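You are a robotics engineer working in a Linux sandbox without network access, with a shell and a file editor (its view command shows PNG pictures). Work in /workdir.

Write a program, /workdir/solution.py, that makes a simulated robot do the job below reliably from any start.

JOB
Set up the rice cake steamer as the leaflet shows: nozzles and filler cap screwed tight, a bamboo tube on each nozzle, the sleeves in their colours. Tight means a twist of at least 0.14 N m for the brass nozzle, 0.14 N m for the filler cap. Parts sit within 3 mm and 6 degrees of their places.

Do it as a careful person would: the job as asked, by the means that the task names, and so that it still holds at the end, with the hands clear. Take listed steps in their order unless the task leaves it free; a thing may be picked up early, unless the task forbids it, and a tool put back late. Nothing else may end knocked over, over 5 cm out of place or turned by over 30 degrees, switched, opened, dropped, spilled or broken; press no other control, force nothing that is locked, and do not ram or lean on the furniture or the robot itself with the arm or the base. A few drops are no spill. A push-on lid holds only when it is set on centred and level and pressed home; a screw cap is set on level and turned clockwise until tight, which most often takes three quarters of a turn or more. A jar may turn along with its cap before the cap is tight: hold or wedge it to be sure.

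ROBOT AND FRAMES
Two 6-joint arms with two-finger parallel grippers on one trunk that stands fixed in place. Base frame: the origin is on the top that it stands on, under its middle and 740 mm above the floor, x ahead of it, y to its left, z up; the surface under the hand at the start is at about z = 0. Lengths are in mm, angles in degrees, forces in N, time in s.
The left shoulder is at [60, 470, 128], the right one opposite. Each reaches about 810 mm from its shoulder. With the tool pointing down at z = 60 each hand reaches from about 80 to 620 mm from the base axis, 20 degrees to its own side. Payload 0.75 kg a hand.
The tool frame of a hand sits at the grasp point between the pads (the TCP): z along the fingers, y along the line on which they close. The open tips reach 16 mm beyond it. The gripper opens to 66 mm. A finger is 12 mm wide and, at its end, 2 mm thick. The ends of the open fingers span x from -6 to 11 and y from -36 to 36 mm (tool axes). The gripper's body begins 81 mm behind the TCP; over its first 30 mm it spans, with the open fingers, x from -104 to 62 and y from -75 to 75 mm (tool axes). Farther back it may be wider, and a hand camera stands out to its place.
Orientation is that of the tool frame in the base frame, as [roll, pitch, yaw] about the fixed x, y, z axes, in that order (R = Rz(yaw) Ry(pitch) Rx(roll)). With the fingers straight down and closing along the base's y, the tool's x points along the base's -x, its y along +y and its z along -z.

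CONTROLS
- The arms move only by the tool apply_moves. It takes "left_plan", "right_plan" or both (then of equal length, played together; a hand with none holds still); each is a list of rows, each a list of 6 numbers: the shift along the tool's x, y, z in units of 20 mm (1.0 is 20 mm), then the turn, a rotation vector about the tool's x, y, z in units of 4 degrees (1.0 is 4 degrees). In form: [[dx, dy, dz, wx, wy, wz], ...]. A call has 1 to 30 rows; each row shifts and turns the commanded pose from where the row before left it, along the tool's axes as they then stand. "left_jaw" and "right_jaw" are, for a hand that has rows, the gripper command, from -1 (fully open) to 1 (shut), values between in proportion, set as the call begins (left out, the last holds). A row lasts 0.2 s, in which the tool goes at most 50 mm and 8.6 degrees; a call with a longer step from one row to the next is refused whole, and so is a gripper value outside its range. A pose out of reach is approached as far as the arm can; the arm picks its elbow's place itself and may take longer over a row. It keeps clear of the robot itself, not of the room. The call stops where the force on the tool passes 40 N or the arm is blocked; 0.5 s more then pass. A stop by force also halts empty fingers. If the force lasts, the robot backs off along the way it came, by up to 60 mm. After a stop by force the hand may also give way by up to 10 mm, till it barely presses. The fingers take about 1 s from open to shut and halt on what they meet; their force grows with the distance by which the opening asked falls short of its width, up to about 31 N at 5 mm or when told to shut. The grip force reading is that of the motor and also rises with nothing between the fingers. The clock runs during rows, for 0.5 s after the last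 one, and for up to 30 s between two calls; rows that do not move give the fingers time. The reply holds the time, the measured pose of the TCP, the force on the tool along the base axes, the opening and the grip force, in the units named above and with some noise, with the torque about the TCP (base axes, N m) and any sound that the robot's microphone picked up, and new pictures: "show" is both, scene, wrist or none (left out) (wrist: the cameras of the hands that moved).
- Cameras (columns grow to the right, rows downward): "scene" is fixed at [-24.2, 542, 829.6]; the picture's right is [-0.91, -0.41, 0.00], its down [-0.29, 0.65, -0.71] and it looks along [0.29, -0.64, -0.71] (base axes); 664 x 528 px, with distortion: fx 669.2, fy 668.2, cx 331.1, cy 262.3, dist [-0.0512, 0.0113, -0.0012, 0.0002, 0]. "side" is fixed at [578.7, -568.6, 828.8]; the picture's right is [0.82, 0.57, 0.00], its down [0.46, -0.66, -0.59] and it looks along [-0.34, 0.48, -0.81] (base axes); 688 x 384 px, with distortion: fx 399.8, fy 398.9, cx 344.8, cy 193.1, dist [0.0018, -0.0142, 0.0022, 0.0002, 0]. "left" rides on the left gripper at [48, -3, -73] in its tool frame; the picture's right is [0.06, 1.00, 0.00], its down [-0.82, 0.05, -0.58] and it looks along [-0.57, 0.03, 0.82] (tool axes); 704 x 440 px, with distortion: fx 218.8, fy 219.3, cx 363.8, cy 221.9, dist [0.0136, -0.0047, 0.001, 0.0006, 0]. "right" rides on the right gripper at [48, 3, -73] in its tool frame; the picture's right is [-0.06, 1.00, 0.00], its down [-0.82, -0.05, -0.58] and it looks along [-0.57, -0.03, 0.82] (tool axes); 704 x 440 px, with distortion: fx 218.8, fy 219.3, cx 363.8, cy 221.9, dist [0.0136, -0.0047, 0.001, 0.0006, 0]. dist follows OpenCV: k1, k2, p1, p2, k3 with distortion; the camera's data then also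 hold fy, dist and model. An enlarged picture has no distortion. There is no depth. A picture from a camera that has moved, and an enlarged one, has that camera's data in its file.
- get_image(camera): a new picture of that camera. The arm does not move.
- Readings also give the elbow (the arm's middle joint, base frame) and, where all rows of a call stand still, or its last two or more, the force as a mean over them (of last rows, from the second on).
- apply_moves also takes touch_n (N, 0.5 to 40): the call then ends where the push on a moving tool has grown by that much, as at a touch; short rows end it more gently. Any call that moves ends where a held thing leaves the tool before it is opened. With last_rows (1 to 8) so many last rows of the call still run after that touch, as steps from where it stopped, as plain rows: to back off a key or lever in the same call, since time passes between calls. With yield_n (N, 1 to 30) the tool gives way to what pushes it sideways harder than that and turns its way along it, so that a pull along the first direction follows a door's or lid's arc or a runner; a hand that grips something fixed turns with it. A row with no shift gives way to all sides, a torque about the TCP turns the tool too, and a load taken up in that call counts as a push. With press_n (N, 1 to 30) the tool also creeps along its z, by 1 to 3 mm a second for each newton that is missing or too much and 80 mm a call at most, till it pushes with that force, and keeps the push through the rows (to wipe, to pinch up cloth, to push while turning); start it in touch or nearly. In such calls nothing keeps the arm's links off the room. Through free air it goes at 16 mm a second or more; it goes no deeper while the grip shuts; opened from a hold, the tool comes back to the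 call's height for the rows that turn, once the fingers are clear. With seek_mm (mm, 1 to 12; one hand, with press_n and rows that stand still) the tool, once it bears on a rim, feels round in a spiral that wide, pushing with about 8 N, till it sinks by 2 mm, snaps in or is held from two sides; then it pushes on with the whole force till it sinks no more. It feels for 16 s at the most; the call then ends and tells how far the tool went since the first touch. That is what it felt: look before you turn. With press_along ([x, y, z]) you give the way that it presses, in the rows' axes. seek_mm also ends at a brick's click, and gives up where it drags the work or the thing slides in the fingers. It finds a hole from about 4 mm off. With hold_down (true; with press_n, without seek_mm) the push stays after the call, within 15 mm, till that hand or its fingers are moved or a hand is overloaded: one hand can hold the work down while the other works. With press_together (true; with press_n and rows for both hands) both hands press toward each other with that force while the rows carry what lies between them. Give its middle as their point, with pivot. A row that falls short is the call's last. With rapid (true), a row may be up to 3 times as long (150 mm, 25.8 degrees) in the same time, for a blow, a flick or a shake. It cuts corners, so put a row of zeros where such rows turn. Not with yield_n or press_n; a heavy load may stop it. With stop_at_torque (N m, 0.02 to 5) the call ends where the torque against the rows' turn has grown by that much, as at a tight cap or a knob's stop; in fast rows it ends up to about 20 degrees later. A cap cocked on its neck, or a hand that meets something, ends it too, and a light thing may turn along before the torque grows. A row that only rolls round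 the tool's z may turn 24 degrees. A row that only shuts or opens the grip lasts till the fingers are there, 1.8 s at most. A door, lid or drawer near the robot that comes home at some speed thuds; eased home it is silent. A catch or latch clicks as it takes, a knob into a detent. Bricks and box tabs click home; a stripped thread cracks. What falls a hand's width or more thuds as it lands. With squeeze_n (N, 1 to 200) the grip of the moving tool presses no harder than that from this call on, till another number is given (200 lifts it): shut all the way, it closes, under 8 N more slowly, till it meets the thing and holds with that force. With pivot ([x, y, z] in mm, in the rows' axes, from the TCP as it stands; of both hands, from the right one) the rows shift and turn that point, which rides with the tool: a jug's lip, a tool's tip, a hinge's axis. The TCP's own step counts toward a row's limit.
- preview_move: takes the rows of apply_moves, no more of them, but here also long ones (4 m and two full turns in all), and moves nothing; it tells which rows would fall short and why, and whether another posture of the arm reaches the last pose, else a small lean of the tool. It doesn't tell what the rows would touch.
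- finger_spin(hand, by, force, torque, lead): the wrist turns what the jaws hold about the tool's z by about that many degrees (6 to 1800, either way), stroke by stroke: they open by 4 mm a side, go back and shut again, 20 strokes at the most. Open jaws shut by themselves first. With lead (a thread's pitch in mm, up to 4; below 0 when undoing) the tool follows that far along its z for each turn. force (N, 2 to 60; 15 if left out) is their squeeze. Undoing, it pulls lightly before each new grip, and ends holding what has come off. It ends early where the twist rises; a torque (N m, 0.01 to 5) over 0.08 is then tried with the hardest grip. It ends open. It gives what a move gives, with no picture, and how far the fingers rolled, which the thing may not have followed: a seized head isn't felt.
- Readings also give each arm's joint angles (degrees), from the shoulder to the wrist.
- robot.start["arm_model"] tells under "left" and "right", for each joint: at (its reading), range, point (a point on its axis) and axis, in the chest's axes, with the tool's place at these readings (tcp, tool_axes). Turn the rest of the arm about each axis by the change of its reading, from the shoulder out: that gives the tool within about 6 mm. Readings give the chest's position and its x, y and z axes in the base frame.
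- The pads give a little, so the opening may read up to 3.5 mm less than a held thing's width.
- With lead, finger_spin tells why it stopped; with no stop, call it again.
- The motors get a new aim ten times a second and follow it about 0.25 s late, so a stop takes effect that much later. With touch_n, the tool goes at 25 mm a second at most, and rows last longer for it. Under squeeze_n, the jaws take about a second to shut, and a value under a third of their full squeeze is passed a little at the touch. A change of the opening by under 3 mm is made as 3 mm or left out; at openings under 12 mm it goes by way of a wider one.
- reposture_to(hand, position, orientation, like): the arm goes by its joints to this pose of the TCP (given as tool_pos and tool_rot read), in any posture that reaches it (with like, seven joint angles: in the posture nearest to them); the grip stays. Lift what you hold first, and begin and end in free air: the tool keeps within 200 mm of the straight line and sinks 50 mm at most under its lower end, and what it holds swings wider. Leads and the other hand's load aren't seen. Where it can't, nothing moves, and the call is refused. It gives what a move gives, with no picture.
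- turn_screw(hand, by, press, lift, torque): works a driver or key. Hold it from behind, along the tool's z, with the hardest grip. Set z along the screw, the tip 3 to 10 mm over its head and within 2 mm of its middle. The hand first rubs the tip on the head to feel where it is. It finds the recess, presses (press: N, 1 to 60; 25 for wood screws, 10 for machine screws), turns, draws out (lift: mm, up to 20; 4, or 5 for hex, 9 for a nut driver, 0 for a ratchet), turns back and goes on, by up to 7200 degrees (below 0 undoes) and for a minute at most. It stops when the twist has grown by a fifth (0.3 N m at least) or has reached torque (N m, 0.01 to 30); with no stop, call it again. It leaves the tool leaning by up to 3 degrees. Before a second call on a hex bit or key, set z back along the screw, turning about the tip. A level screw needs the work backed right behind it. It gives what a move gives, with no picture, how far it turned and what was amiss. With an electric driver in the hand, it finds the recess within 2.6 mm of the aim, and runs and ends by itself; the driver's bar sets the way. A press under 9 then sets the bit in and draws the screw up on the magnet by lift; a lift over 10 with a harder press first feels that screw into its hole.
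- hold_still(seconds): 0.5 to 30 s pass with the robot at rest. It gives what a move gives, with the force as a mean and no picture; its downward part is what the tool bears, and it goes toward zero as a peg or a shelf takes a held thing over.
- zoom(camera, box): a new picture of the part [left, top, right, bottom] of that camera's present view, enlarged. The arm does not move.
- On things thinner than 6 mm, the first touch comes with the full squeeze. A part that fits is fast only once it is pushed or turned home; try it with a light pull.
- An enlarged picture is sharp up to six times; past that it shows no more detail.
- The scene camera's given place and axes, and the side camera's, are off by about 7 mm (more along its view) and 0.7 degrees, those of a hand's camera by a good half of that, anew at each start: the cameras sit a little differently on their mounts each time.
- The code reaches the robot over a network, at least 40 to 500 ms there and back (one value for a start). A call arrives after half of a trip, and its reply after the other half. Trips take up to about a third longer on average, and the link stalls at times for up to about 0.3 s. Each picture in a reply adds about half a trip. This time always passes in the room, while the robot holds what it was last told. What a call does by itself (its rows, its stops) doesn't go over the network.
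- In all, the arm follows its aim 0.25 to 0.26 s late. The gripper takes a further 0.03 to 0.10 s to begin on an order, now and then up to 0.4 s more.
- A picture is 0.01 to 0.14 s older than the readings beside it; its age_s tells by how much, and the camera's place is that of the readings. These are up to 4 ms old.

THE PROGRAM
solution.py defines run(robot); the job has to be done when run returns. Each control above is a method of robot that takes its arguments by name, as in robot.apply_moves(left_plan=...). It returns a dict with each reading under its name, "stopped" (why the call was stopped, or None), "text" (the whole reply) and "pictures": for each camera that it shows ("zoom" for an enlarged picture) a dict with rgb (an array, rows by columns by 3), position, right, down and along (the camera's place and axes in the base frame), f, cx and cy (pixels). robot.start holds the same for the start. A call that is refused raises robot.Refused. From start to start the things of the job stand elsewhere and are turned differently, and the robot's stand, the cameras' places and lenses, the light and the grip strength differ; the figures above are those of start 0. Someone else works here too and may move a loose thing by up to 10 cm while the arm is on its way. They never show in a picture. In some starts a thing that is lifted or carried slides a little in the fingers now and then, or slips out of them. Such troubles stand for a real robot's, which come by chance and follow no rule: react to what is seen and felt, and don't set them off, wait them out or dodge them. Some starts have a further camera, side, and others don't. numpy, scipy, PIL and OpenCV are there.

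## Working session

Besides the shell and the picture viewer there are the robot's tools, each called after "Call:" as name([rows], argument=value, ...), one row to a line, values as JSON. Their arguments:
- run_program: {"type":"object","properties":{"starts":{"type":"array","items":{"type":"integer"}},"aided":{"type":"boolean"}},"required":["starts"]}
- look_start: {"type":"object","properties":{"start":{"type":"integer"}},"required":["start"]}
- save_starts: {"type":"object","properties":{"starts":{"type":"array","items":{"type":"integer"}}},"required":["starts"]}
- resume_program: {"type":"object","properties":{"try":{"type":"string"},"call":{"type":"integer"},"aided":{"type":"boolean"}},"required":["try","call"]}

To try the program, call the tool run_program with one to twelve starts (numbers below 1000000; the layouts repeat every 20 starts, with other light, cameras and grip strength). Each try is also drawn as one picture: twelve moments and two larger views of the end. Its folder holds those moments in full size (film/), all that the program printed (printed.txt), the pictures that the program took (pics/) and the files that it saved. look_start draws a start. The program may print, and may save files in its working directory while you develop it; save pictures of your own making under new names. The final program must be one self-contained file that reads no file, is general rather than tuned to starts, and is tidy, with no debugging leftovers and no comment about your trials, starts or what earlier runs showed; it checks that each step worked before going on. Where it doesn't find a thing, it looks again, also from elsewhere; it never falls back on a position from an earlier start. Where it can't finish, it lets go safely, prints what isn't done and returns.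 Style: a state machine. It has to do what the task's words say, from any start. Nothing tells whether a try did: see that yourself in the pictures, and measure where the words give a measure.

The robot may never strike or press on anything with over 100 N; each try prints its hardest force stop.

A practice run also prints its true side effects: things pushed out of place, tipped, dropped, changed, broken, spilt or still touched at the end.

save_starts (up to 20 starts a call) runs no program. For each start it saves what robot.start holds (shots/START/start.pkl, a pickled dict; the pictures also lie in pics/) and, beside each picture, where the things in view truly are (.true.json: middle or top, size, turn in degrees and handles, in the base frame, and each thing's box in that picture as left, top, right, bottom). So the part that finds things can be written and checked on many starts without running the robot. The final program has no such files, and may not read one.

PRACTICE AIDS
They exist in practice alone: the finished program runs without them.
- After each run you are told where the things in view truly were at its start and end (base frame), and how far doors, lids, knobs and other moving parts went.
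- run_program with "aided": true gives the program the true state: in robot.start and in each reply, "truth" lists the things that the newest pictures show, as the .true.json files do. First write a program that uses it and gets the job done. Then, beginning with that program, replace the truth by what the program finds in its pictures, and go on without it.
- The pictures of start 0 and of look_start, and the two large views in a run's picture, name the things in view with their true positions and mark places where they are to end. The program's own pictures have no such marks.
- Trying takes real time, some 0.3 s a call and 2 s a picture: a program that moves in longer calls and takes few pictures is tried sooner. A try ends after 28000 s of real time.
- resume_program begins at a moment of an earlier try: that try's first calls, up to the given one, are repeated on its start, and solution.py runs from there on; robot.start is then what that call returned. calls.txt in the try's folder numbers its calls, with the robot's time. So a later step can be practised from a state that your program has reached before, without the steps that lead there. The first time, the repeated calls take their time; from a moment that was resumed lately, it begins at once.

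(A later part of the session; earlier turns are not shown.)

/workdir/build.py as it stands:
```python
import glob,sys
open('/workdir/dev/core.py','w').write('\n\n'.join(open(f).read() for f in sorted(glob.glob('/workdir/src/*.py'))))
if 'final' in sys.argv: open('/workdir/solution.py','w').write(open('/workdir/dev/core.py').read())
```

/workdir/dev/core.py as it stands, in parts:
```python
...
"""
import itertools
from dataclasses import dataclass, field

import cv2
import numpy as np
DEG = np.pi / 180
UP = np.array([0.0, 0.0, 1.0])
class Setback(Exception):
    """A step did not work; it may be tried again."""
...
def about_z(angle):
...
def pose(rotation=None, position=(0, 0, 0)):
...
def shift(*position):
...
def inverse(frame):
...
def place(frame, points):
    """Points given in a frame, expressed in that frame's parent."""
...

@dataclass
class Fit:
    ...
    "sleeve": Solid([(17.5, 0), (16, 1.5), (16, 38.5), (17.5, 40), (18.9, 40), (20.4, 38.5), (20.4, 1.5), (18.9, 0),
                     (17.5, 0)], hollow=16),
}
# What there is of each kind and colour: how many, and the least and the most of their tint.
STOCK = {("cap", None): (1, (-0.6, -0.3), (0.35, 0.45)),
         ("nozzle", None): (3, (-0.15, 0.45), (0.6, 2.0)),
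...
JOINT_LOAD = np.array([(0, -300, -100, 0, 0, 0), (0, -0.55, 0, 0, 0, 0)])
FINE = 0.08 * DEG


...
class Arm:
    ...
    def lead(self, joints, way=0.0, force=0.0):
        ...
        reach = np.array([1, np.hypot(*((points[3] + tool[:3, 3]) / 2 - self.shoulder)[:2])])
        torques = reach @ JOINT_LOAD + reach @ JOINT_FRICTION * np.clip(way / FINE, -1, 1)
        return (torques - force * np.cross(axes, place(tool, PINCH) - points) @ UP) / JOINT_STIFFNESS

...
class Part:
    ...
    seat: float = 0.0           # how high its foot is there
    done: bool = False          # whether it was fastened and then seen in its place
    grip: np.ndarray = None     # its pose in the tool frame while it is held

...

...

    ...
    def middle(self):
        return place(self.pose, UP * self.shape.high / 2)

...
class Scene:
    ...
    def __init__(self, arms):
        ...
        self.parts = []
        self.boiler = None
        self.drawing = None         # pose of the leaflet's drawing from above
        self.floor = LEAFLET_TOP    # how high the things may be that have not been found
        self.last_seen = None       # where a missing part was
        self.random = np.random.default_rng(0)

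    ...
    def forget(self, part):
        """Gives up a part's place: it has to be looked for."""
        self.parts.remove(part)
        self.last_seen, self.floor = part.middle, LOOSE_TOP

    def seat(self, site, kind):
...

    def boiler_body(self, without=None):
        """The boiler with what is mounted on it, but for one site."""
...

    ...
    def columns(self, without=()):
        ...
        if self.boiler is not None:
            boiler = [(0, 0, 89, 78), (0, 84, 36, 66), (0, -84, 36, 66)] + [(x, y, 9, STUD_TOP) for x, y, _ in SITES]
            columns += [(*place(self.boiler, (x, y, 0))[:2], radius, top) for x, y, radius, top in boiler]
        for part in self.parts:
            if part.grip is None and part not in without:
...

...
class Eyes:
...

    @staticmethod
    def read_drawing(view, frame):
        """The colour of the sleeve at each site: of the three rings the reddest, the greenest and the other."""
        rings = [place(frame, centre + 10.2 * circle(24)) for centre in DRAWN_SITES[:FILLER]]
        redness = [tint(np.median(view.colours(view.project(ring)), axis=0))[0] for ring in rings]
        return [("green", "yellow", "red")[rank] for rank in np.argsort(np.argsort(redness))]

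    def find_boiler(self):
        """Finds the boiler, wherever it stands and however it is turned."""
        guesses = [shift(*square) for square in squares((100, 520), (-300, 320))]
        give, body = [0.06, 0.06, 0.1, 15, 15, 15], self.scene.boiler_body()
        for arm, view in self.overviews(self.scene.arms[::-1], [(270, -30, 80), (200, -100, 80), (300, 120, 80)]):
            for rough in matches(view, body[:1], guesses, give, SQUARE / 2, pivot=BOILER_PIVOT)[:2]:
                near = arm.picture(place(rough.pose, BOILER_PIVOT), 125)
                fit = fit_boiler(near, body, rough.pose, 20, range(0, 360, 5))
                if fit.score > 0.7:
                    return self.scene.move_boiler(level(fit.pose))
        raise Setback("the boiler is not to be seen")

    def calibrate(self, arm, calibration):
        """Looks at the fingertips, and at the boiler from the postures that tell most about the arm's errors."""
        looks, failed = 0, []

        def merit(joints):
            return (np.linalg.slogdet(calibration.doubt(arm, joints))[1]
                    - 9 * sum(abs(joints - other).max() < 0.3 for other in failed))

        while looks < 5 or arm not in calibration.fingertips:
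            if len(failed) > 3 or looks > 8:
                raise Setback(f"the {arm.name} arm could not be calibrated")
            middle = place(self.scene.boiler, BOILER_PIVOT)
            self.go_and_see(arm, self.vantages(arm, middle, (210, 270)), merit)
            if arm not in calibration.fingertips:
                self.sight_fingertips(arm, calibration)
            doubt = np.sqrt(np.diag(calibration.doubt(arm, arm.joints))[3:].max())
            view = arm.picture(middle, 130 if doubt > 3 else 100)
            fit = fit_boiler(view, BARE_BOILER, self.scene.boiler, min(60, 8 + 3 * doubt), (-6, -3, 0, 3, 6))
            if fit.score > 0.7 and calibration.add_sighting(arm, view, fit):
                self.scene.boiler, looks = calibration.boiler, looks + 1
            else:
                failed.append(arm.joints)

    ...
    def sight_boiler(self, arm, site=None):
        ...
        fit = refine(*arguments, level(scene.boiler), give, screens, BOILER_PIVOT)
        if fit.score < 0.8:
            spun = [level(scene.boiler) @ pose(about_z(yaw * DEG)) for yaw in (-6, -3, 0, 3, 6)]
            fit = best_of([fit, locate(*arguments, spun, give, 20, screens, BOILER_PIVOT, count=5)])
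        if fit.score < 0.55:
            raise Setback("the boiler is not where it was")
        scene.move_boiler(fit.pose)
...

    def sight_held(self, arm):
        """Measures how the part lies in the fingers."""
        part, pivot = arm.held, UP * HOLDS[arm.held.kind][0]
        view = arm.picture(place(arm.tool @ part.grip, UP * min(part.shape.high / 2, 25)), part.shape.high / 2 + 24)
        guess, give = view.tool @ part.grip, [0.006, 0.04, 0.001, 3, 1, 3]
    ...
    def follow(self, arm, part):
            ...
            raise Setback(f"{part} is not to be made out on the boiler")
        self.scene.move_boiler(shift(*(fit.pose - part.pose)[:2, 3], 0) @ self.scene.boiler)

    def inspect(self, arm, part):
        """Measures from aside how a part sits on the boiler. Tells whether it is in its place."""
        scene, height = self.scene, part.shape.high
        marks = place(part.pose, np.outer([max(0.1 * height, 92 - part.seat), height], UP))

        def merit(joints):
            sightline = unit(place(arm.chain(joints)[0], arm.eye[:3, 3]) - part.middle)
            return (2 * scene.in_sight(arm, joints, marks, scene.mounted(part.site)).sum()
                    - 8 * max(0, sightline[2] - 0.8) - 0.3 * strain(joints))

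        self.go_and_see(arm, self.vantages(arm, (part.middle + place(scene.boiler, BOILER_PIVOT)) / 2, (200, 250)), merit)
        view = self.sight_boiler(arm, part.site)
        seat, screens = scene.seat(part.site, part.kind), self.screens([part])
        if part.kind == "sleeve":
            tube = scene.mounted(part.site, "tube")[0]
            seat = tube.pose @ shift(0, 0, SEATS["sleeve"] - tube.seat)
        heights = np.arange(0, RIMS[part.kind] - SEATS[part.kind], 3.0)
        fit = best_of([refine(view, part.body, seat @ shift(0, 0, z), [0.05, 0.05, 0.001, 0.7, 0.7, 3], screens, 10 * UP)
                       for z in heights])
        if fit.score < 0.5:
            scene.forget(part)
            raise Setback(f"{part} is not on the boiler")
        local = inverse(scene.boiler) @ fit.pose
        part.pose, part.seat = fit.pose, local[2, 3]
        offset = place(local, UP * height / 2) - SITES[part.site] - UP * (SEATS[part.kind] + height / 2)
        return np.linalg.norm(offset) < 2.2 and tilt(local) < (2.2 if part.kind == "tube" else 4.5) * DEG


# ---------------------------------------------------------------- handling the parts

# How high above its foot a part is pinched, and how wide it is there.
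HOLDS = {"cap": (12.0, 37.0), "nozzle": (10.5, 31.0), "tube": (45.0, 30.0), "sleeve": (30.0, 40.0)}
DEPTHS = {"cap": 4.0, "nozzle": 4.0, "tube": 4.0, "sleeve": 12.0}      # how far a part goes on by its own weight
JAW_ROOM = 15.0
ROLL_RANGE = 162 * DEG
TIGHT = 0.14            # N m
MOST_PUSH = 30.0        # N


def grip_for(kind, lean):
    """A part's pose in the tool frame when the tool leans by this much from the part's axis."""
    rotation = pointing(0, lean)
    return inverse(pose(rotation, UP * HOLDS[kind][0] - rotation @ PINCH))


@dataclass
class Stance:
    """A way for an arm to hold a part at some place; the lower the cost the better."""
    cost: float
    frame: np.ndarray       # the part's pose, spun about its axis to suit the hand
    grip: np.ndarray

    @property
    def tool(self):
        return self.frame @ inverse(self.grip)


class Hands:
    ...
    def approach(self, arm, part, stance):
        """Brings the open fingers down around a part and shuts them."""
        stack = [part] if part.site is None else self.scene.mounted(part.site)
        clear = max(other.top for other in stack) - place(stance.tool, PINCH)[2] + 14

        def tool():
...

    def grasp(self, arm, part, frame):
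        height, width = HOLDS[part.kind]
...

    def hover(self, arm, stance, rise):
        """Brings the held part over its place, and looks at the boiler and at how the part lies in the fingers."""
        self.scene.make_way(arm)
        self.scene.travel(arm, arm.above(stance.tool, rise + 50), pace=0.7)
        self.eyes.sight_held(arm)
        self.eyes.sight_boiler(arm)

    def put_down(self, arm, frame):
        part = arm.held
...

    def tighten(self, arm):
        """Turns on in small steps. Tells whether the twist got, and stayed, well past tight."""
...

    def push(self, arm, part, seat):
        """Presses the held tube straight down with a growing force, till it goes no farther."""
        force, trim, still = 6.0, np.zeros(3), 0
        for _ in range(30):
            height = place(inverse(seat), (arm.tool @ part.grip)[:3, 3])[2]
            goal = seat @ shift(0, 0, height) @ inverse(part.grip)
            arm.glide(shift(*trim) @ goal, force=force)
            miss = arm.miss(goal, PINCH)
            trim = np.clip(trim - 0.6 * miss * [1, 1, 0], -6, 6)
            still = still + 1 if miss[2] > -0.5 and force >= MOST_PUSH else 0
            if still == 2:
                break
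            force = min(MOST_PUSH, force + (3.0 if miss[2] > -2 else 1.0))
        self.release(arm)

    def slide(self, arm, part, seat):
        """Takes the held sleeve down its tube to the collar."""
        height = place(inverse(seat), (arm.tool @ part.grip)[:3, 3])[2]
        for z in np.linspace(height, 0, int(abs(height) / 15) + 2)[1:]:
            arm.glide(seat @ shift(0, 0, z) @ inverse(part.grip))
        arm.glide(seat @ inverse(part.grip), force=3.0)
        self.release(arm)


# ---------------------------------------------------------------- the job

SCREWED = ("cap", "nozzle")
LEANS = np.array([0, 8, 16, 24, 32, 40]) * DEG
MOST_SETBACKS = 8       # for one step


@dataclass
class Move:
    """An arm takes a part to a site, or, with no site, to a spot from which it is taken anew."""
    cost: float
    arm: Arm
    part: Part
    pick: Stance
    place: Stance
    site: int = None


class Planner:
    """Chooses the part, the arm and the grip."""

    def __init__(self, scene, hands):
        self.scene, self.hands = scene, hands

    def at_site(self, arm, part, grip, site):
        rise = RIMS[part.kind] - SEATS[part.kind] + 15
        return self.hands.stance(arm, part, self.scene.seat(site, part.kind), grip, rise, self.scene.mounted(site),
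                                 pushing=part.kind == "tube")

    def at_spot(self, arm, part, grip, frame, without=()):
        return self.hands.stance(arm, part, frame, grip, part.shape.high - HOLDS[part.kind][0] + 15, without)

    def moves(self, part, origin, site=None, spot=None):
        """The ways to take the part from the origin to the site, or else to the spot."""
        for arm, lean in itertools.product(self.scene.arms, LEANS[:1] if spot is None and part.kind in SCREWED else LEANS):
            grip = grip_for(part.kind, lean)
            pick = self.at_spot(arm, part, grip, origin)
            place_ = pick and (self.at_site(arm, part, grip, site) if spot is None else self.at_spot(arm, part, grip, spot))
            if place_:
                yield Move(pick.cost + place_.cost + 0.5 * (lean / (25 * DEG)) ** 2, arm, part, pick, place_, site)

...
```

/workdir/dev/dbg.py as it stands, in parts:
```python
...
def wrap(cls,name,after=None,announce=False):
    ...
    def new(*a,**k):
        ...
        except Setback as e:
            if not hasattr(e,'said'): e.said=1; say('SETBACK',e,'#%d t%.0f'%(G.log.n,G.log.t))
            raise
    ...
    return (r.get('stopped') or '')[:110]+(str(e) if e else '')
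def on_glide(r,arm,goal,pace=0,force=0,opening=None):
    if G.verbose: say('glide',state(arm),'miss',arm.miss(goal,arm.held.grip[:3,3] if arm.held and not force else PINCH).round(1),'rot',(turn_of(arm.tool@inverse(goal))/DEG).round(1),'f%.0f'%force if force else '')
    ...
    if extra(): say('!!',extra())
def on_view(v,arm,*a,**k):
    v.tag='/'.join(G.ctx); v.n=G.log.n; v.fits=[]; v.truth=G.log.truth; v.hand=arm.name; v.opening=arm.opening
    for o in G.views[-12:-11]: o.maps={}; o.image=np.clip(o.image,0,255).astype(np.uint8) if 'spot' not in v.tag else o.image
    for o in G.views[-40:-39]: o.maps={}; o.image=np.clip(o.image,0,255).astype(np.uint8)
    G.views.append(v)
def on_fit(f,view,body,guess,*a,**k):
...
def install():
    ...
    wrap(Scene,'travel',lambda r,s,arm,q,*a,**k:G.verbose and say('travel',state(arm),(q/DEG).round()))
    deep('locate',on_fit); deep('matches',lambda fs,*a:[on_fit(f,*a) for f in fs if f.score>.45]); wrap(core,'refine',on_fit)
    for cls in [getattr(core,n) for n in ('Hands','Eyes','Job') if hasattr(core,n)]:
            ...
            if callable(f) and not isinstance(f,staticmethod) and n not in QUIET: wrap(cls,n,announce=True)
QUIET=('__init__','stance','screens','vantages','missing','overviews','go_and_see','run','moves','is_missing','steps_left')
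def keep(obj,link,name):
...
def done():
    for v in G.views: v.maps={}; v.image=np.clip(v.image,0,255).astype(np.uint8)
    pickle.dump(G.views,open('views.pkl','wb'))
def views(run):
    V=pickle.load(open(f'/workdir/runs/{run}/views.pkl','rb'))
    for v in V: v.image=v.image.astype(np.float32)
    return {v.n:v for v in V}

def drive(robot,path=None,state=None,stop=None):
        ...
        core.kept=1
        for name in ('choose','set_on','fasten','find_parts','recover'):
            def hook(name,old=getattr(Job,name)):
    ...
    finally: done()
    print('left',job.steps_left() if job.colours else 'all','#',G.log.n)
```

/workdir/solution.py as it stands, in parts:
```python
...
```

```bash
cd /workdir && python3 - <<'E'
def edit(p,*pairs):
    s=open(p).read()
    for a,b in pairs:
        assert s.count(a)==1,(p,a,s.count(a)); s=s.replace(a,b)
    open(p,'w').write(s)
open('/workdir/dev/ed.py','w').write('''def edit(p,*pairs):
    import glob; p=glob.glob('/workdir/src/'+p+'*')[0]; s=open(p).read()
    for a,b in pairs:
        if isinstance(a,tuple):
            i=s.index(a[0]); j=s.index(a[1],i+1) if a[1] else len(s); s=s[:i]+b+s[j:]
        else:
            assert s.count(a)==1,(p,a,s.count(a)); s=s.replace(a,b)
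    open(p,'w').write(s)
''')
import sys; sys.path.insert(0,'dev')
from ed import edit
edit('10',('import itertools\nfrom dataclasses import dataclass, field\n','import itertools\nfrom contextlib import suppress\nfrom dataclasses import dataclass\n'))
edit('40',('FINE = 0.08 * DEG\n',''),('way / FINE','way / (0.1 * DEG)'))
edit('30',('''                     (17.5, 0)], hollow=16),
''','''                     (17.5, 0)], hollow=16),
    "stud": STUD,
    "neck": NECK,
'''))
edit('50',('''    done: bool = False          # whether it was fastened and then seen in its place
''','''    fast: bool = False          # whether it was screwed tight, or pushed or slid all the way
    done: bool = False          # whether it was then seen in its place
'''),
('UP * self.shape.high / 2)','UP * (self.shape.low + self.shape.high) / 2)'),
('''        self.boiler = None
''','''        self.boiler = None
        self.boiler_origin = None   # where it stood before a hand moved it
        self.boiler_astray = False  # whether it has to be looked for
        self.vacated = []           # level places from which parts were taken
'''),
('''        self.parts.remove(part)
        self.last_seen, self.floor = part.middle, LOOSE_TOP
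''','''        self.parts.remove(part)
        self.last_seen, self.floor, part.site = part.middle, LOOSE_TOP, None
'''),
('''    def boiler_body(''','''    def misfit(self, part):
        """How far a mounted part is from its place, as a share of what is allowed."""
        local = inverse(self.seat(part.site, part.kind)) @ part.pose
        middle = UP * part.shape.high / 2
        return max(np.linalg.norm(place(local, middle) - middle) / 3, tilt(local) / (6 * DEG))

    def boiler_body('''),
('''            boiler = [(0, 0, 89, 78), (0, 84, 36, 66), (0, -84, 36, 66)] + [(x, y, 9, STUD_TOP) for x, y, _ in SITES]
''','''            boiler = [(0, 0, 89, 78), (0, 84, 36, 66), (0, -84, 36, 66)]
            boiler += [(x, y, stud.radius, STUD_TOP) for stud, (x, y, _) in BARE_BOILER[1:]]
'''))
edit('60',('''                if fit.score > 0.7:
                    return self.scene.move_boiler(level(fit.pose))
''','''                if fit.score > 0.7:
                    self.scene.boiler_astray = False
                    return self.scene.move_boiler(level(fit.pose))
'''),
('''            raise Setback("the boiler is not where it was")''','''            scene.boiler_astray = True
            raise Setback("the boiler is not where it was")'''),
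('''        part, pivot = arm.held, UP * HOLDS[arm.held.kind][0]
''','''        part, pivot = arm.held, UP * pinch_height(arm.held.grip)
'''),
('''        if fit.score < 0.8:
            slid = [guess @ nudge(np.array([0, swing * DEG, 0, 0, 0, sink]), pivot)
                    for swing in range(-20, 21, 5) for sink in (-7, 0)]
            fit = best_of([fit, locate(view, part.body, slid, give, 9, pivot=pivot, level=False, count=8)])
''','''        for enough, swings, sinks in ((0.8, range(-20, 21, 5), (-7, 0)), (0.6, range(-48, 49, 6), (-28, -14, 0))):
            if fit.score < enough:
                slid = [guess @ nudge(np.array([0, swing * DEG, 0, 0, 0, 0]), pivot) @ shift(0, 0, sink)
                        for swing in swings for sink in sinks]
                fit = best_of([fit, locate(view, part.body, slid, give, 9, pivot=pivot, level=False, count=8)])
'''),
('''        self.scene.move_boiler(shift(*(fit.pose - part.pose)[:2, 3], 0) @ self.scene.boiler)
''','''        moved = shift(*(fit.pose - part.pose)[:2, 3], 0)
        frame = moved @ part.pose
        self.scene.move_boiler(moved @ self.scene.boiler)
        part.pose = frame
'''),
(('    def inspect(',None),'''    def inspect(self, arm, part):
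        """Measures from aside how a part sits on the boiler, and a sleeve's tube too. Returns what was measured."""
        scene, height = self.scene, part.shape.high
        marks = place(part.pose, np.outer([max(0.1 * height, 92 - part.seat), height], UP))

        def merit(joints):
            sightline = unit(place(arm.chain(joints)[0], arm.eye[:3, 3]) - part.middle)
            return (2 * scene.in_sight(arm, joints, marks, scene.mounted(part.site)).sum()
                    - 8 * max(0, sightline[2] - 0.8) - 0.3 * strain(joints))

        between = (part.middle + place(scene.boiler, BOILER_PIVOT)) / 2
        self.go_and_see(arm, self.vantages(arm, between, (200, 250)), merit)
        view = self.sight_boiler(arm, part.site)
        parts = [*scene.mounted(part.site, "tube"), part] if part.kind == "sleeve" else [part]
        for each in parts:
            self.measure(view, each)
        return parts

    def measure(self, view, part):
        scene, screens = self.scene, self.screens([part])
        seat = scene.seat(part.site, part.kind)
        if part.kind == "sleeve":
            tube = scene.mounted(part.site, "tube")[0]
            seat = tube.pose @ shift(0, 0, SEATS["sleeve"] - SEATS["tube"])
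        fit = best_of([])
        for height in np.arange(0, RIMS[part.kind] - SEATS[part.kind], 3.0):
            fit = best_of([fit, refine(view, part.body, seat @ shift(0, 0, height), [0.05, 0.05, 0.001, 0.7, 0.7, 3],
                                       screens, 10 * UP)])
            if fit.score > 0.8 and height > 0:
                break
        if fit.score < 0.5:
            for other in scene.mounted(part.site):
                if other.seat >= part.seat:
                    scene.forget(other)
            raise Setback(f"{part} is not on the boiler")
        part.pose, part.seat = fit.pose, (inverse(scene.boiler) @ fit.pose)[2, 3]
'''))
edit('70',(('# How high above','@dataclass'),'''# How high above its foot a part is pinched, and how wide it is there.
HOLDS = {"cap": (12.0, 37.0), "nozzle": (10.5, 31.0), "tube": (45.0, 30.0), "sleeve": (30.0, 40.0),
         "stud": (84.5, 11.0), "neck": (84.5, 21.0)}
TUBE_TOP_HOLD = 98.0
DEPTHS = {"cap": 4.0, "nozzle": 4.0, "tube": 4.0, "sleeve": 12.0}      # how far a part goes on by its own weight
JAW_ROOM = 15.0
ROLL_RANGE = 162 * DEG
TIGHT = 0.14            # N m
MOST_PUSH = 31.0        # N


def grip_for(kind, lean, height=None):
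    """A part's pose in the tool frame when the tool leans by this much from the part's axis."""
    rotation = pointing(0, lean)
    return inverse(pose(rotation, UP * (height or HOLDS[kind][0]) - rotation @ PINCH))


def pinch_height(grip):
    return place(inverse(grip), PINCH)[2]


def is_like(grip, other, distance, angle):
    change = inverse(other) @ grip
    return np.linalg.norm(twist_of(change, UP * pinch_height(grip))[3:]) < distance and tilt(change) < angle


'''),
('''        stack = [part] if part.site is None else self.scene.mounted(part.site)
        clear = max(other.top for other in stack) - place(stance.tool, PINCH)[2] + 14
''','''        clear = max(other.top for other in [part, *self.scene.mounted(part.site)]) - place(stance.tool, PINCH)[2] + 14
'''),
(('    def grasp(','    def hover('),'''    @staticmethod
    def has_hold(arm):
        arm.set_jaws(0)
        return abs(arm.opening - HOLDS[arm.held.kind][1]) < 4

    def grasp(self, arm, part, frame):
        arm.held, part.grip = part, inverse(arm.tool) @ frame
        if not self.has_hold(arm):
            raise Setback(f"the fingers missed {part}")
        part.grip = inverse(arm.tool) @ frame
        part.grip[1, 3] -= place(part.grip, UP * pinch_height(part.grip))[1]

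    def lift(self, arm):
        tool = arm.tool
        for z in (4, 10, 18):
            arm.glide(shift(0, 0, z) @ tool, 0.1)
        arm.play([arm.above(tool, 45)], 0.3)

    def release(self, arm):
        part = arm.held
        part.pose, part.grip, arm.held = arm.tool @ part.grip, None, None
        arm.let_go(HOLDS[part.kind][1] + JAW_ROOM)

    def withdraw(self, arm):
        """Rises straight up till the hand, and what it holds, is clear."""
        clearance, tool = self.scene.gauge(arm), arm.tool
        postures = itertools.takewhile(lambda joints: joints is not None,
                                       (arm.solve(shift(0, 0, z) @ tool) for z in range(0, 150, 6)))
        rise = 6 * np.argmax([min(11, round(clearance(joints))) for joints in postures] or [0])
        if rise > 12:
            arm.glide(shift(0, 0, 8) @ tool)
        if rise:
            arm.glide(shift(0, 0, rise) @ tool, 0.3)

    def get_clear(self, arm):
        """Frees the hand after a setback. It keeps hold only of a part that is not on the boiler."""
        part = arm.held
        if part and (part.site is not None or not self.has_hold(arm)):
            self.release(arm)
            if part.site is None:
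                self.scene.forget(part)
        self.withdraw(arm)

'''),
('''        self.eyes.sight_held(arm)
        self.eyes.sight_boiler(arm)
''','''        self.check_grip(arm, stance)
        self.eyes.sight_boiler(arm)

    def check_grip(self, arm, stance):
        self.eyes.sight_held(arm)
        if not is_like(arm.held.grip, stance.grip, 5, 6 * DEG):
            raise Setback(f"{arm.held} slid in the fingers")
'''),
(('    def put_down(','    def tighten('),'''    def put_down(self, arm, stance):
        part, frame = arm.held, stance.frame
        arm.glide(shift(0, 0, 22) @ frame @ inverse(part.grip), 0.3)
        self.check_grip(arm, stance)
        tool = frame @ inverse(part.grip)
        arm.settle(shift(0, 0, 6) @ tool, part.grip[:3, 3], 2.0)
        arm.glide(tool, 0.1)
        arm.glide(tool, 0.1, force=7.0)
        self.release(arm)
        part.pose = pose(None, (*part.pose[:2, 3], frame[2, 3]))
        self.withdraw(arm)

    def enter(self, arm, stance):
        """Lowers the held part along the seat's axis till its foot is past the rim of what it goes on."""
        part = arm.held
        rim, depth = RIMS[part.kind] - SEATS[part.kind], DEPTHS[part.kind]

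        def tool(height):
            return stance.frame @ shift(0, 0, height) @ inverse(part.grip)

        arm.glide(tool(rim + 15), 0.3)
        self.check_grip(arm, stance)
        arm.glide(tool(rim + 8))
        arm.settle(tool(rim + 3), part.grip[:3, 3], 0.7)
        arm.glide(tool(rim - depth), 0.08)
        for sideways in [np.zeros(3), *1.5 * circle(6)]:
            arm.glide(shift(*sideways) @ tool(rim - depth), 0.08, force=4.0)
            if arm.miss(tool(rim - depth), part.grip[:3, 3])[2] < 0.6 * depth:
                return
        raise Setback(f"{part} did not go on")

    def regrip(self, arm, part):
        """Lets go of a part that is being screwed on, turns the wrist back, and grips the part squarely again."""
        self.leave(arm, part)
        grip = grip_for(part.kind, 0)
        if tilt(arm.tool @ grip) > 3 * DEG:
            arm.glide(aligned(part.pose, arm.tool @ grip) @ inverse(grip))
        arm.roll(-ROLL_RANGE - arm.joints[5], 24 * DEG)
        self.eyes.follow(arm, part)
        frame = aligned(part.pose, arm.tool @ grip)
        arm.settle(frame @ inverse(grip), PINCH, 1.0, tries=3)
        self.grasp(arm, part, frame)

    def leave(self, arm, part):
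        self.release(arm)
        part.pose = self.scene.boiler @ shift(*SITES[part.site] + UP * part.seat)

    def screw(self, arm, part):
        """Turns the held part, stroke by stroke, till it is tight."""
        if not is_like(part.grip, grip_for(part.kind, 0), 2.5, 2.5 * DEG):
            self.regrip(arm, part)
        for _ in range(8):
            start = arm.joints[5]
            stopped = arm.roll(ROLL_RANGE - start, 18 * DEG, stop_at_torque=0.13)
            tight = (stopped or arm.twist() > 0.12) and self.tighten(arm)
            part.seat = max(SEATS[part.kind], part.seat - THREAD_PITCH * (arm.joints[5] - start) / (2 * np.pi))
            if tight:
                return self.leave(arm, part)
            self.regrip(arm, part)
        raise Setback(f"{part} does not get tight")

'''),
(('    def push(',None),'''    def push(self, arm, part, seat):
        """Presses the held tube straight down with a growing force, till it goes no farther."""
        force, still = 9.0, 0
        for _ in range(30):
            height = place(inverse(seat), (arm.tool @ part.grip)[:3, 3])[2]
            goal = seat @ shift(0, 0, height) @ inverse(part.grip)
            arm.glide(goal, force=force)
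            sunk = -arm.miss(goal, PINCH)[2]
            still = still + 1 if sunk < 0.6 and force >= MOST_PUSH else 0
            if still == 2:
                break
            force = min(MOST_PUSH, force + (3.0 if sunk < 2 else 1.0))
        self.leave_home(arm, part)

    def straighten(self, arm, part, seat):
        """Brings the top of the held tube over its foot."""
        arm.settle(seat @ inverse(part.grip), PINCH, 0.6, tries=4)
        self.leave_home(arm, part)

    def slide(self, arm, part, seat):
        """Takes the held sleeve down its tube to the collar."""
        height = place(inverse(seat), (arm.tool @ part.grip)[:3, 3])[2]
        for z in np.linspace(height, 0, int(abs(height) / 15) + 2)[1:]:
            arm.glide(seat @ shift(0, 0, z) @ inverse(part.grip))
        arm.glide(seat @ inverse(part.grip), force=7.0)
        self.leave_home(arm, part)

    def leave_home(self, arm, part):
        part.seat = SEATS[part.kind]
        self.leave(arm, part)

    def tow(self, arm, way):
        """Pulls the boiler along the table by the held stud."""
        start = arm.tool
        for share in (0.5, 1.0, 1.0):
            arm.glide(shift(*way * share) @ start, 0.1)
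        self.scene.move_boiler(shift(*(arm.tool - start)[:2, 3], 0) @ self.scene.boiler)
        self.release(arm)
        self.withdraw(arm)
'''))
open('src/80_job.py','w').write('''# ---------------------------------------------------------------- the job

ORDER = ("cap", "nozzle", "tube", "sleeve")
SCREWED = ("cap", "nozzle")
LEANS = np.array([0, 8, 16, 24, 32, 40]) * DEG
SCREWING_REACH = 554.0      # from the shoulder, with the hand upright
MOST_TOWED = 40.0
MOST_SETBACKS = 8           # for one step


@dataclass
class Move:
    """An arm takes a part to a site, or, with no site, to a spot from which it is taken anew."""
    cost: float
    arm: Arm
    part: Part
    pick: Stance
    place: Stance = None
    site: int = None


def cheapest(options):
    return min(filter(None, options), key=lambda option: option.cost, default=None)


class Planner:
    """Chooses the part, the arm and the grip."""

    def __init__(self, scene, hands):
        self.scene, self.hands = scene, hands

    def at_site(self, arm, part, grip, site):
        rise = RIMS[part.kind] - SEATS[part.kind] + 15
        return self.hands.stance(arm, part, self.scene.seat(site, part.kind), grip, rise, self.scene.mounted(site),
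                                 pushing=part.kind == "tube")

    def at_spot(self, arm, part, grip, frame):
        rise = part.shape.high - pinch_height(grip) + 15
        return self.hands.stance(arm, part, frame, grip, rise, self.scene.mounted(part.site))

    def moves(self, part, origin, site=None, spot=None):
        """The ways to take the part from the origin to the site, or else to the spot."""
        leans = LEANS[:1] if spot is None and part.kind in SCREWED else LEANS
        for arm, lean in itertools.product(self.scene.arms, leans):
            grip = grip_for(part.kind, lean)
            pick = self.at_spot(arm, part, grip, origin)
            end = pick and (self.at_site(arm, part, grip, site) if spot is None else self.at_spot(arm, part, grip, spot))
            if end:
                yield Move(pick.cost + end.cost + 0.5 * (lean / (25 * DEG)) ** 2, arm, part, pick, end, site)

    def spots(self, part):
        """Level places where a part can be left for a while."""
        scene = self.scene
        return [spot for spot in [scene.boiler @ shift(0, 0, LID.high), *scene.vacated]
                if all(np.linalg.norm((other.middle - spot[:3, 3])[:2]) > 45 for other in scene.parts if other.grip is None)]

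    def first_move(self, parts, site):
        """The first move of the easiest way to get one of these parts to the site."""
        ways = [move for part in parts for move in self.moves(part, part.pose, site)]
        if not ways or cheapest(ways).cost > 5:
            for part in parts:
                for spot in self.spots(part):
                    second = cheapest(self.moves(part, spot, site))
                    first = second and cheapest(self.moves(part, part.pose, spot=spot))
                    if first:
                        first.cost += second.cost + 1
                        ways.append(first)
        if not ways:
            raise Setback(f"{parts[0]} can't be brought to its place")
        return cheapest(ways)

    def hold(self, part, height=None):
        """The easiest way to take hold of something on the boiler."""
        moves = []
        for arm, lean in itertools.product(self.scene.arms, LEANS[:1] if part.kind in SCREWED else LEANS):
            pick = self.at_spot(arm, part, grip_for(part.kind, lean, height), part.pose)
            moves.append(pick and Move(pick.cost + 0.5 * (lean / (25 * DEG)) ** 2, arm, part, pick, site=part.site))
        if not any(moves):
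            raise Setback(f"{part} can't be gripped on the boiler")
        return cheapest(moves)

    def pull(self):
        """The bare stud that is farthest beyond the reach of an upright hand, and the way it should go; or None."""
        scene, pulls = self.scene, []
        room = MOST_TOWED - np.linalg.norm((scene.boiler - scene.boiler_origin)[:2, 3])
        for site in range(len(SITES)):
            stud = Part("neck" if site == FILLER else "stud", scene.boiler @ shift(*SITES[site]), site=site)
            toward = (scene.nearest_arms(stud.middle)[0].shoulder - stud.middle) * [1, 1, 0]
            excess = np.linalg.norm(toward) - SCREWING_REACH
            if excess > 0 and room > 6 and not scene.mounted(site):
                pulls.append((excess, stud, unit(toward) * min(excess + 12, room)))
        return max(pulls, key=lambda pull: pull[0])[1:] if pulls else None


class Job:
    """The state machine. Each state is a method that returns the next one."""

    def __init__(self, robot):
        self.link = Link(robot)
        self.scene = Scene([Arm(self.link, "left"), Arm(self.link, "right")])
        self.eyes = Eyes(self.scene)
        self.hands = Hands(self.scene, self.eyes)
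        self.planner = Planner(self.scene, self.hands)
        self.colours = None     # of the sleeves, site by site
        self.move = None
        self.setbacks = 0       # since the last step was done
        self.reviews = 0

    def run(self, state=None):
        state = state or self.get_bearings
        while state:
            try:
                state = state()
            except Setback as setback:
                print(f"Setback: {setback}")
                self.setbacks += 1
                state = self.recover if self.setbacks <= MOST_SETBACKS else self.give_up

    def steps_left(self):
        """The leaflet's steps that are not done, as (kind, site), the sites farthest from the loose parts first."""
        scene, steps = self.scene, []
        for kind in ORDER:
            sites = [FILLER] if kind == "cap" else list(range(FILLER))
            loose = [part.middle for part in scene.parts if part.kind == kind and part.site is None]
            if loose:
                shoulder = scene.nearest_arms(np.mean(loose, axis=0))[0].shoulder
                sites.sort(key=lambda site: -np.linalg.norm(scene.seat(site, kind)[:3, 3] - shoulder))
            steps += [(kind, site) for site in sites if not any(part.done for part in scene.mounted(site, kind))]
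        return steps

    def judge(self, arm, part):
        """Looks at a mounted part. It is done if it is fast and well in place; after setbacks, if it is in place."""
        for each in self.eyes.inspect(arm, part):
            each.done = each.fast and self.scene.misfit(each) < (0.65 if self.setbacks < 2 and not each.done else 0.87)

    def get_bearings(self):
        """Finds the leaflet and the boiler, calibrates the arms on it, and reads the leaflet."""
        self.eyes.find_leaflet()
        self.eyes.find_boiler()
        calibration = Calibration(self.scene.arms, self.scene.boiler)
        for arm in self.scene.arms:
            self.eyes.calibrate(arm, calibration)
        self.scene.boiler_origin = self.scene.boiler
        self.colours = self.eyes.find_leaflet()
        return self.choose

    def find_boiler(self):
        expected = self.scene.boiler
        self.eyes.find_boiler()
        if np.linalg.norm((self.scene.boiler - expected)[:2, 3]) > 25:
            self.scene.boiler_origin = self.scene.boiler
        return self.choose

    def find_parts(self):
        self.eyes.search()
        return self.choose

    def choose(self):
        """Picks what to do next."""
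        scene, steps = self.scene, self.steps_left()
        if scene.boiler_astray:
            return self.find_boiler
        if any(arm.held for arm in scene.arms):
            return self.put_aside if self.move.site is None or self.setbacks == 5 else self.set_on
        if scene.missing():
            return self.find_parts
        if any(part.site is not None and not part.done for part in scene.parts):
            return self.take_hold
        if not steps:
            return self.review
        if self.planner.pull():
            return self.pull_boiler
        kind, site = steps[0]
        self.move = self.planner.first_move(scene.loose(kind, self.colours[site] if kind == "sleeve" else None), site)
        return self.fetch

    def pull_boiler(self):
        """Draws the boiler a little nearer, so that a part can be screwed onto its far stud."""
        stud, way = self.planner.pull()
        move = self.planner.hold(stud)
        self.hands.approach(move.arm, stud, move.pick)
        self.scene.boiler_astray = True
        self.hands.tow(move.arm, way)
        return self.choose

    def fetch(self):
        move = self.move
        self.hands.approach(move.arm, move.part, move.pick)
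        if move.part.kind != "tube" and move.part.pose[2, 3] < TRAY_TOP:
            self.scene.vacated.append(move.part.pose)
        self.hands.lift(move.arm)
        return self.put_aside if move.site is None else self.set_on

    def put_aside(self):
        """Stands the part on the spot that was planned, or else on any."""
        arm, part = self.move.arm, self.move.part
        spots = [self.move.place.frame] if self.move.site is None and not self.setbacks else self.planner.spots(part)
        stance = cheapest(self.planner.at_spot(arm, part, part.grip, spot) for spot in spots)
        if not stance:
            raise Setback(f"there is nowhere to put {part}")
        self.hands.hover(arm, stance, 0)
        self.hands.put_down(arm, stance)
        return self.choose

    def set_on(self):
        """Carries the part to its site and sets it on."""
        arm, part, site = self.move.arm, self.move.part, self.move.site
        stance = self.planner.at_site(arm, part, part.grip, site)
        if not stance:
            return self.put_aside
        if part.kind in SCREWED and is_like(part.grip, grip_for(part.kind, 0), 2.5, 2.5 * DEG):
            stance.frame = stance.frame @ pose(about_z(arm.reach(stance.tool)[5] + 150 * DEG))
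        self.hands.hover(arm, stance, RIMS[part.kind] - SEATS[part.kind])
        self.eyes.sight_boiler(arm)
        stance.frame = aligned(self.eyes.sight_seat(arm, site, part.kind), stance.frame)
        self.hands.enter(arm, stance)
        part.site, part.seat, part.fast, self.move.place = site, RIMS[part.kind] - DEPTHS[part.kind], False, stance
        return self.fasten

    def take_hold(self):
        """Looks again at a part that is on the boiler but not home, and grips it if that is still so."""
        part = min((part for part in self.scene.parts if part.site is not None and not part.done),
                   key=lambda part: part.seat)
        self.judge(self.scene.nearest_arms(part.middle)[0], part)
        if part.done:
            return self.choose
        only_askew = part.kind == "tube" and part.fast and (part.seat < SEATS["tube"] + 1.8
                                                            or self.scene.mounted(part.site, "sleeve"))
        self.move = move = self.planner.hold(part, TUBE_TOP_HOLD if only_askew else None)
        move.place = move.pick
        if part.kind in SCREWED:
            move.pick.frame = move.pick.frame @ pose(about_z(move.arm.reach(move.pick.tool)[5] - 150 * DEG))
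        self.hands.approach(move.arm, part, move.pick)
        if part.kind in SCREWED:
            part.fast = False
            move.arm.roll(-ROLL_RANGE - move.arm.joints[5], 12 * DEG)
        return self.fasten

    def fasten(self):
        arm, part = self.move.arm, self.move.part
        seat = aligned(self.scene.seat(part.site, part.kind), self.move.place.frame)
        if part.kind in SCREWED:
            self.hands.screw(arm, part)
        elif part.kind == "sleeve":
            self.hands.slide(arm, part, seat)
        elif pinch_height(part.grip) > TUBE_TOP_HOLD - 10:
            self.hands.straighten(arm, part, seat)
        else:
            self.hands.push(arm, part, seat)
        part.fast = True
        self.hands.withdraw(arm)
        return self.check

    def check(self):
        self.judge(self.move.arm, self.move.part)
        for part in self.scene.mounted(self.move.site):
            if not part.done:
                raise Setback(f"{part} is not home")
        self.setbacks = 0
        return self.choose

    def review(self):
        """Looks once more at what is uppermost at each site."""
        self.reviews += 1
        for site in range(len(SITES)):
            part = max(self.scene.mounted(site), key=lambda part: part.seat)
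            self.judge(self.scene.nearest_arms(part.middle)[0], part)
        if self.steps_left():
            return self.choose if self.reviews < 4 else self.give_up
        return self.finish

    def recover(self):
        for arm in self.scene.arms:
            self.hands.get_clear(arm)
        return self.choose if self.colours else self.get_bearings

    def give_up(self):
        """Puts down what is held, and says what is not done."""
        for arm in self.scene.arms:
            with suppress(Setback):
                self.hands.get_clear(arm)
                if arm.held:
                    self.put_aside()
            with suppress(Setback):
                self.scene.park(arm)
        print("Not done:", ", ".join(f"the {kind} at place {site + 1}" for kind, site in self.steps_left()))

    def finish(self):
        for arm in self.scene.arms:
            self.scene.park(arm)
        print("The steamer is set up.")


def run(robot):
    Job(robot).run()
''')
edit('70',('''        """Brings the held part over its place, and looks at the boiler and at how the part lies in the fingers."""''','''        """Brings the held part over its place."""'''),
('''        self.check_grip(arm, stance)
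        self.eyes.sight_boiler(arm)
''','''        self.check_grip(arm, stance)
'''))
E
python3 build.py; cd dev; python3 - <<'E'
s=open('dbg.py').read()
s=s.replace("def on_glide(r,arm,goal,pace=0,force=0,opening=None)","def on_glide(r,arm,goal,pace=0,force=0)")
s=s.replace("('choose','set_on','fasten','find_parts','recover')","('choose','set_on','fasten','recover','review')")
s=s.replace("""    deep('locate',on_fit)""","""    wrap(Scene,'misfit',lambda r,s,p:say('MISFIT',p,p.site,'%.2f'%r,(lambda L,m:'off %s tilt %.1f'%((place(L,m)-m).round(1),tilt(L)/DEG))(inverse(s.seat(p.site,p.kind))@p.pose,UP*p.shape.high/2)))
    deep('locate',on_fit)""")
s=s.replace("'steps_left')","'steps_left','release','leave','leave_home','judge','check_grip','measure')")
s=s.replace("if not hasattr(e,'said'): e.said=1; say('SETBACK',e,","if not hasattr(e,'said'): e.said=1; say('SETBACK',str(e)[:200],")
open('dbg.py','w').write(s)
E
python3 -c "import dbg" && python3 -m pyflakes core.py 2>&1 | head
```

```text
python3.13: No module named pyflakes
```

```bash
cd /workdir && python3 - <<'E'
import sys; sys.path.insert(0,'dev')
from ed import edit
edit('80',('''MOST_SETBACKS = 8           # for one step
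''','''MOST_SETBACKS = 8           # for one step
MOST_CHOICES = 90           # for the whole job
'''),('''        self.reviews = 0
''','''        self.choices = 0
'''),('''        if scene.boiler_astray:
            return self.find_boiler
''','''        self.choices += 1
        if self.choices > MOST_CHOICES:
            return self.give_up
        if scene.boiler_astray:
            return self.find_boiler
'''),('''        self.reviews += 1
''',''),('''        if self.steps_left():
            return self.choose if self.reviews < 4 else self.give_up
        return self.finish
''','''        return self.choose if self.steps_left() else self.finish
'''))
s=open('dev/dbg.py').read()
a=s.index("    for o in G.views[-12:-11]"); b=s.index("    G.views.append(v)")
s=s[:a]+"""    for o in G.views:
        if getattr(o,'jpg',None) is None and sys.getrefcount(o)<=3: pack(o)
"""+s[b:]
s=s.replace("def on_view(","def pack(o): o.maps={}; o.jpg=cv2.imencode('.jpg',np.clip(o.image,0,255).astype(np.uint8),[1,96])[1]; o.image=None; o.masked=np.packbits(o.masked,axis=1)\ndef on_view(")
s=s.replace("    for v in G.views: v.maps={}; v.image=np.clip(v.image,0,255).astype(np.uint8)\n","    for v in G.views:\n        if getattr(v,'jpg',None) is None: pack(v)\n")
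s=s.replace("    for v in V: v.image=v.image.astype(np.float32)\n    return {v.n:v for v in V}","""    class D(dict):
        def __getitem__(s,n):
            v=dict.__getitem__(s,n)
            if v.image is None: v.image=cv2.imdecode(v.jpg,1); v.masked=np.unpackbits(v.masked,axis=1)[:,:v.image.shape[1]].copy()
            v.image=v.image.astype(np.float32); return v
    return D({v.n:v for v in V})""")
s=s.replace("    print('left',job.steps_left() if job.colours else 'all','#',G.log.n)","    print('cpu %.0f'%time.process_time())")
open('dev/dbg.py','w').write(s)
E
python3 build.py; cd dev; python3 - <<'E'
import sys
L=[object.__new__(type('A',(),{})) for _ in range(2)]; keep=L[0]
for o in L: print(sys.getrefcount(o))
import dbg
E
```

```text
4
3
```

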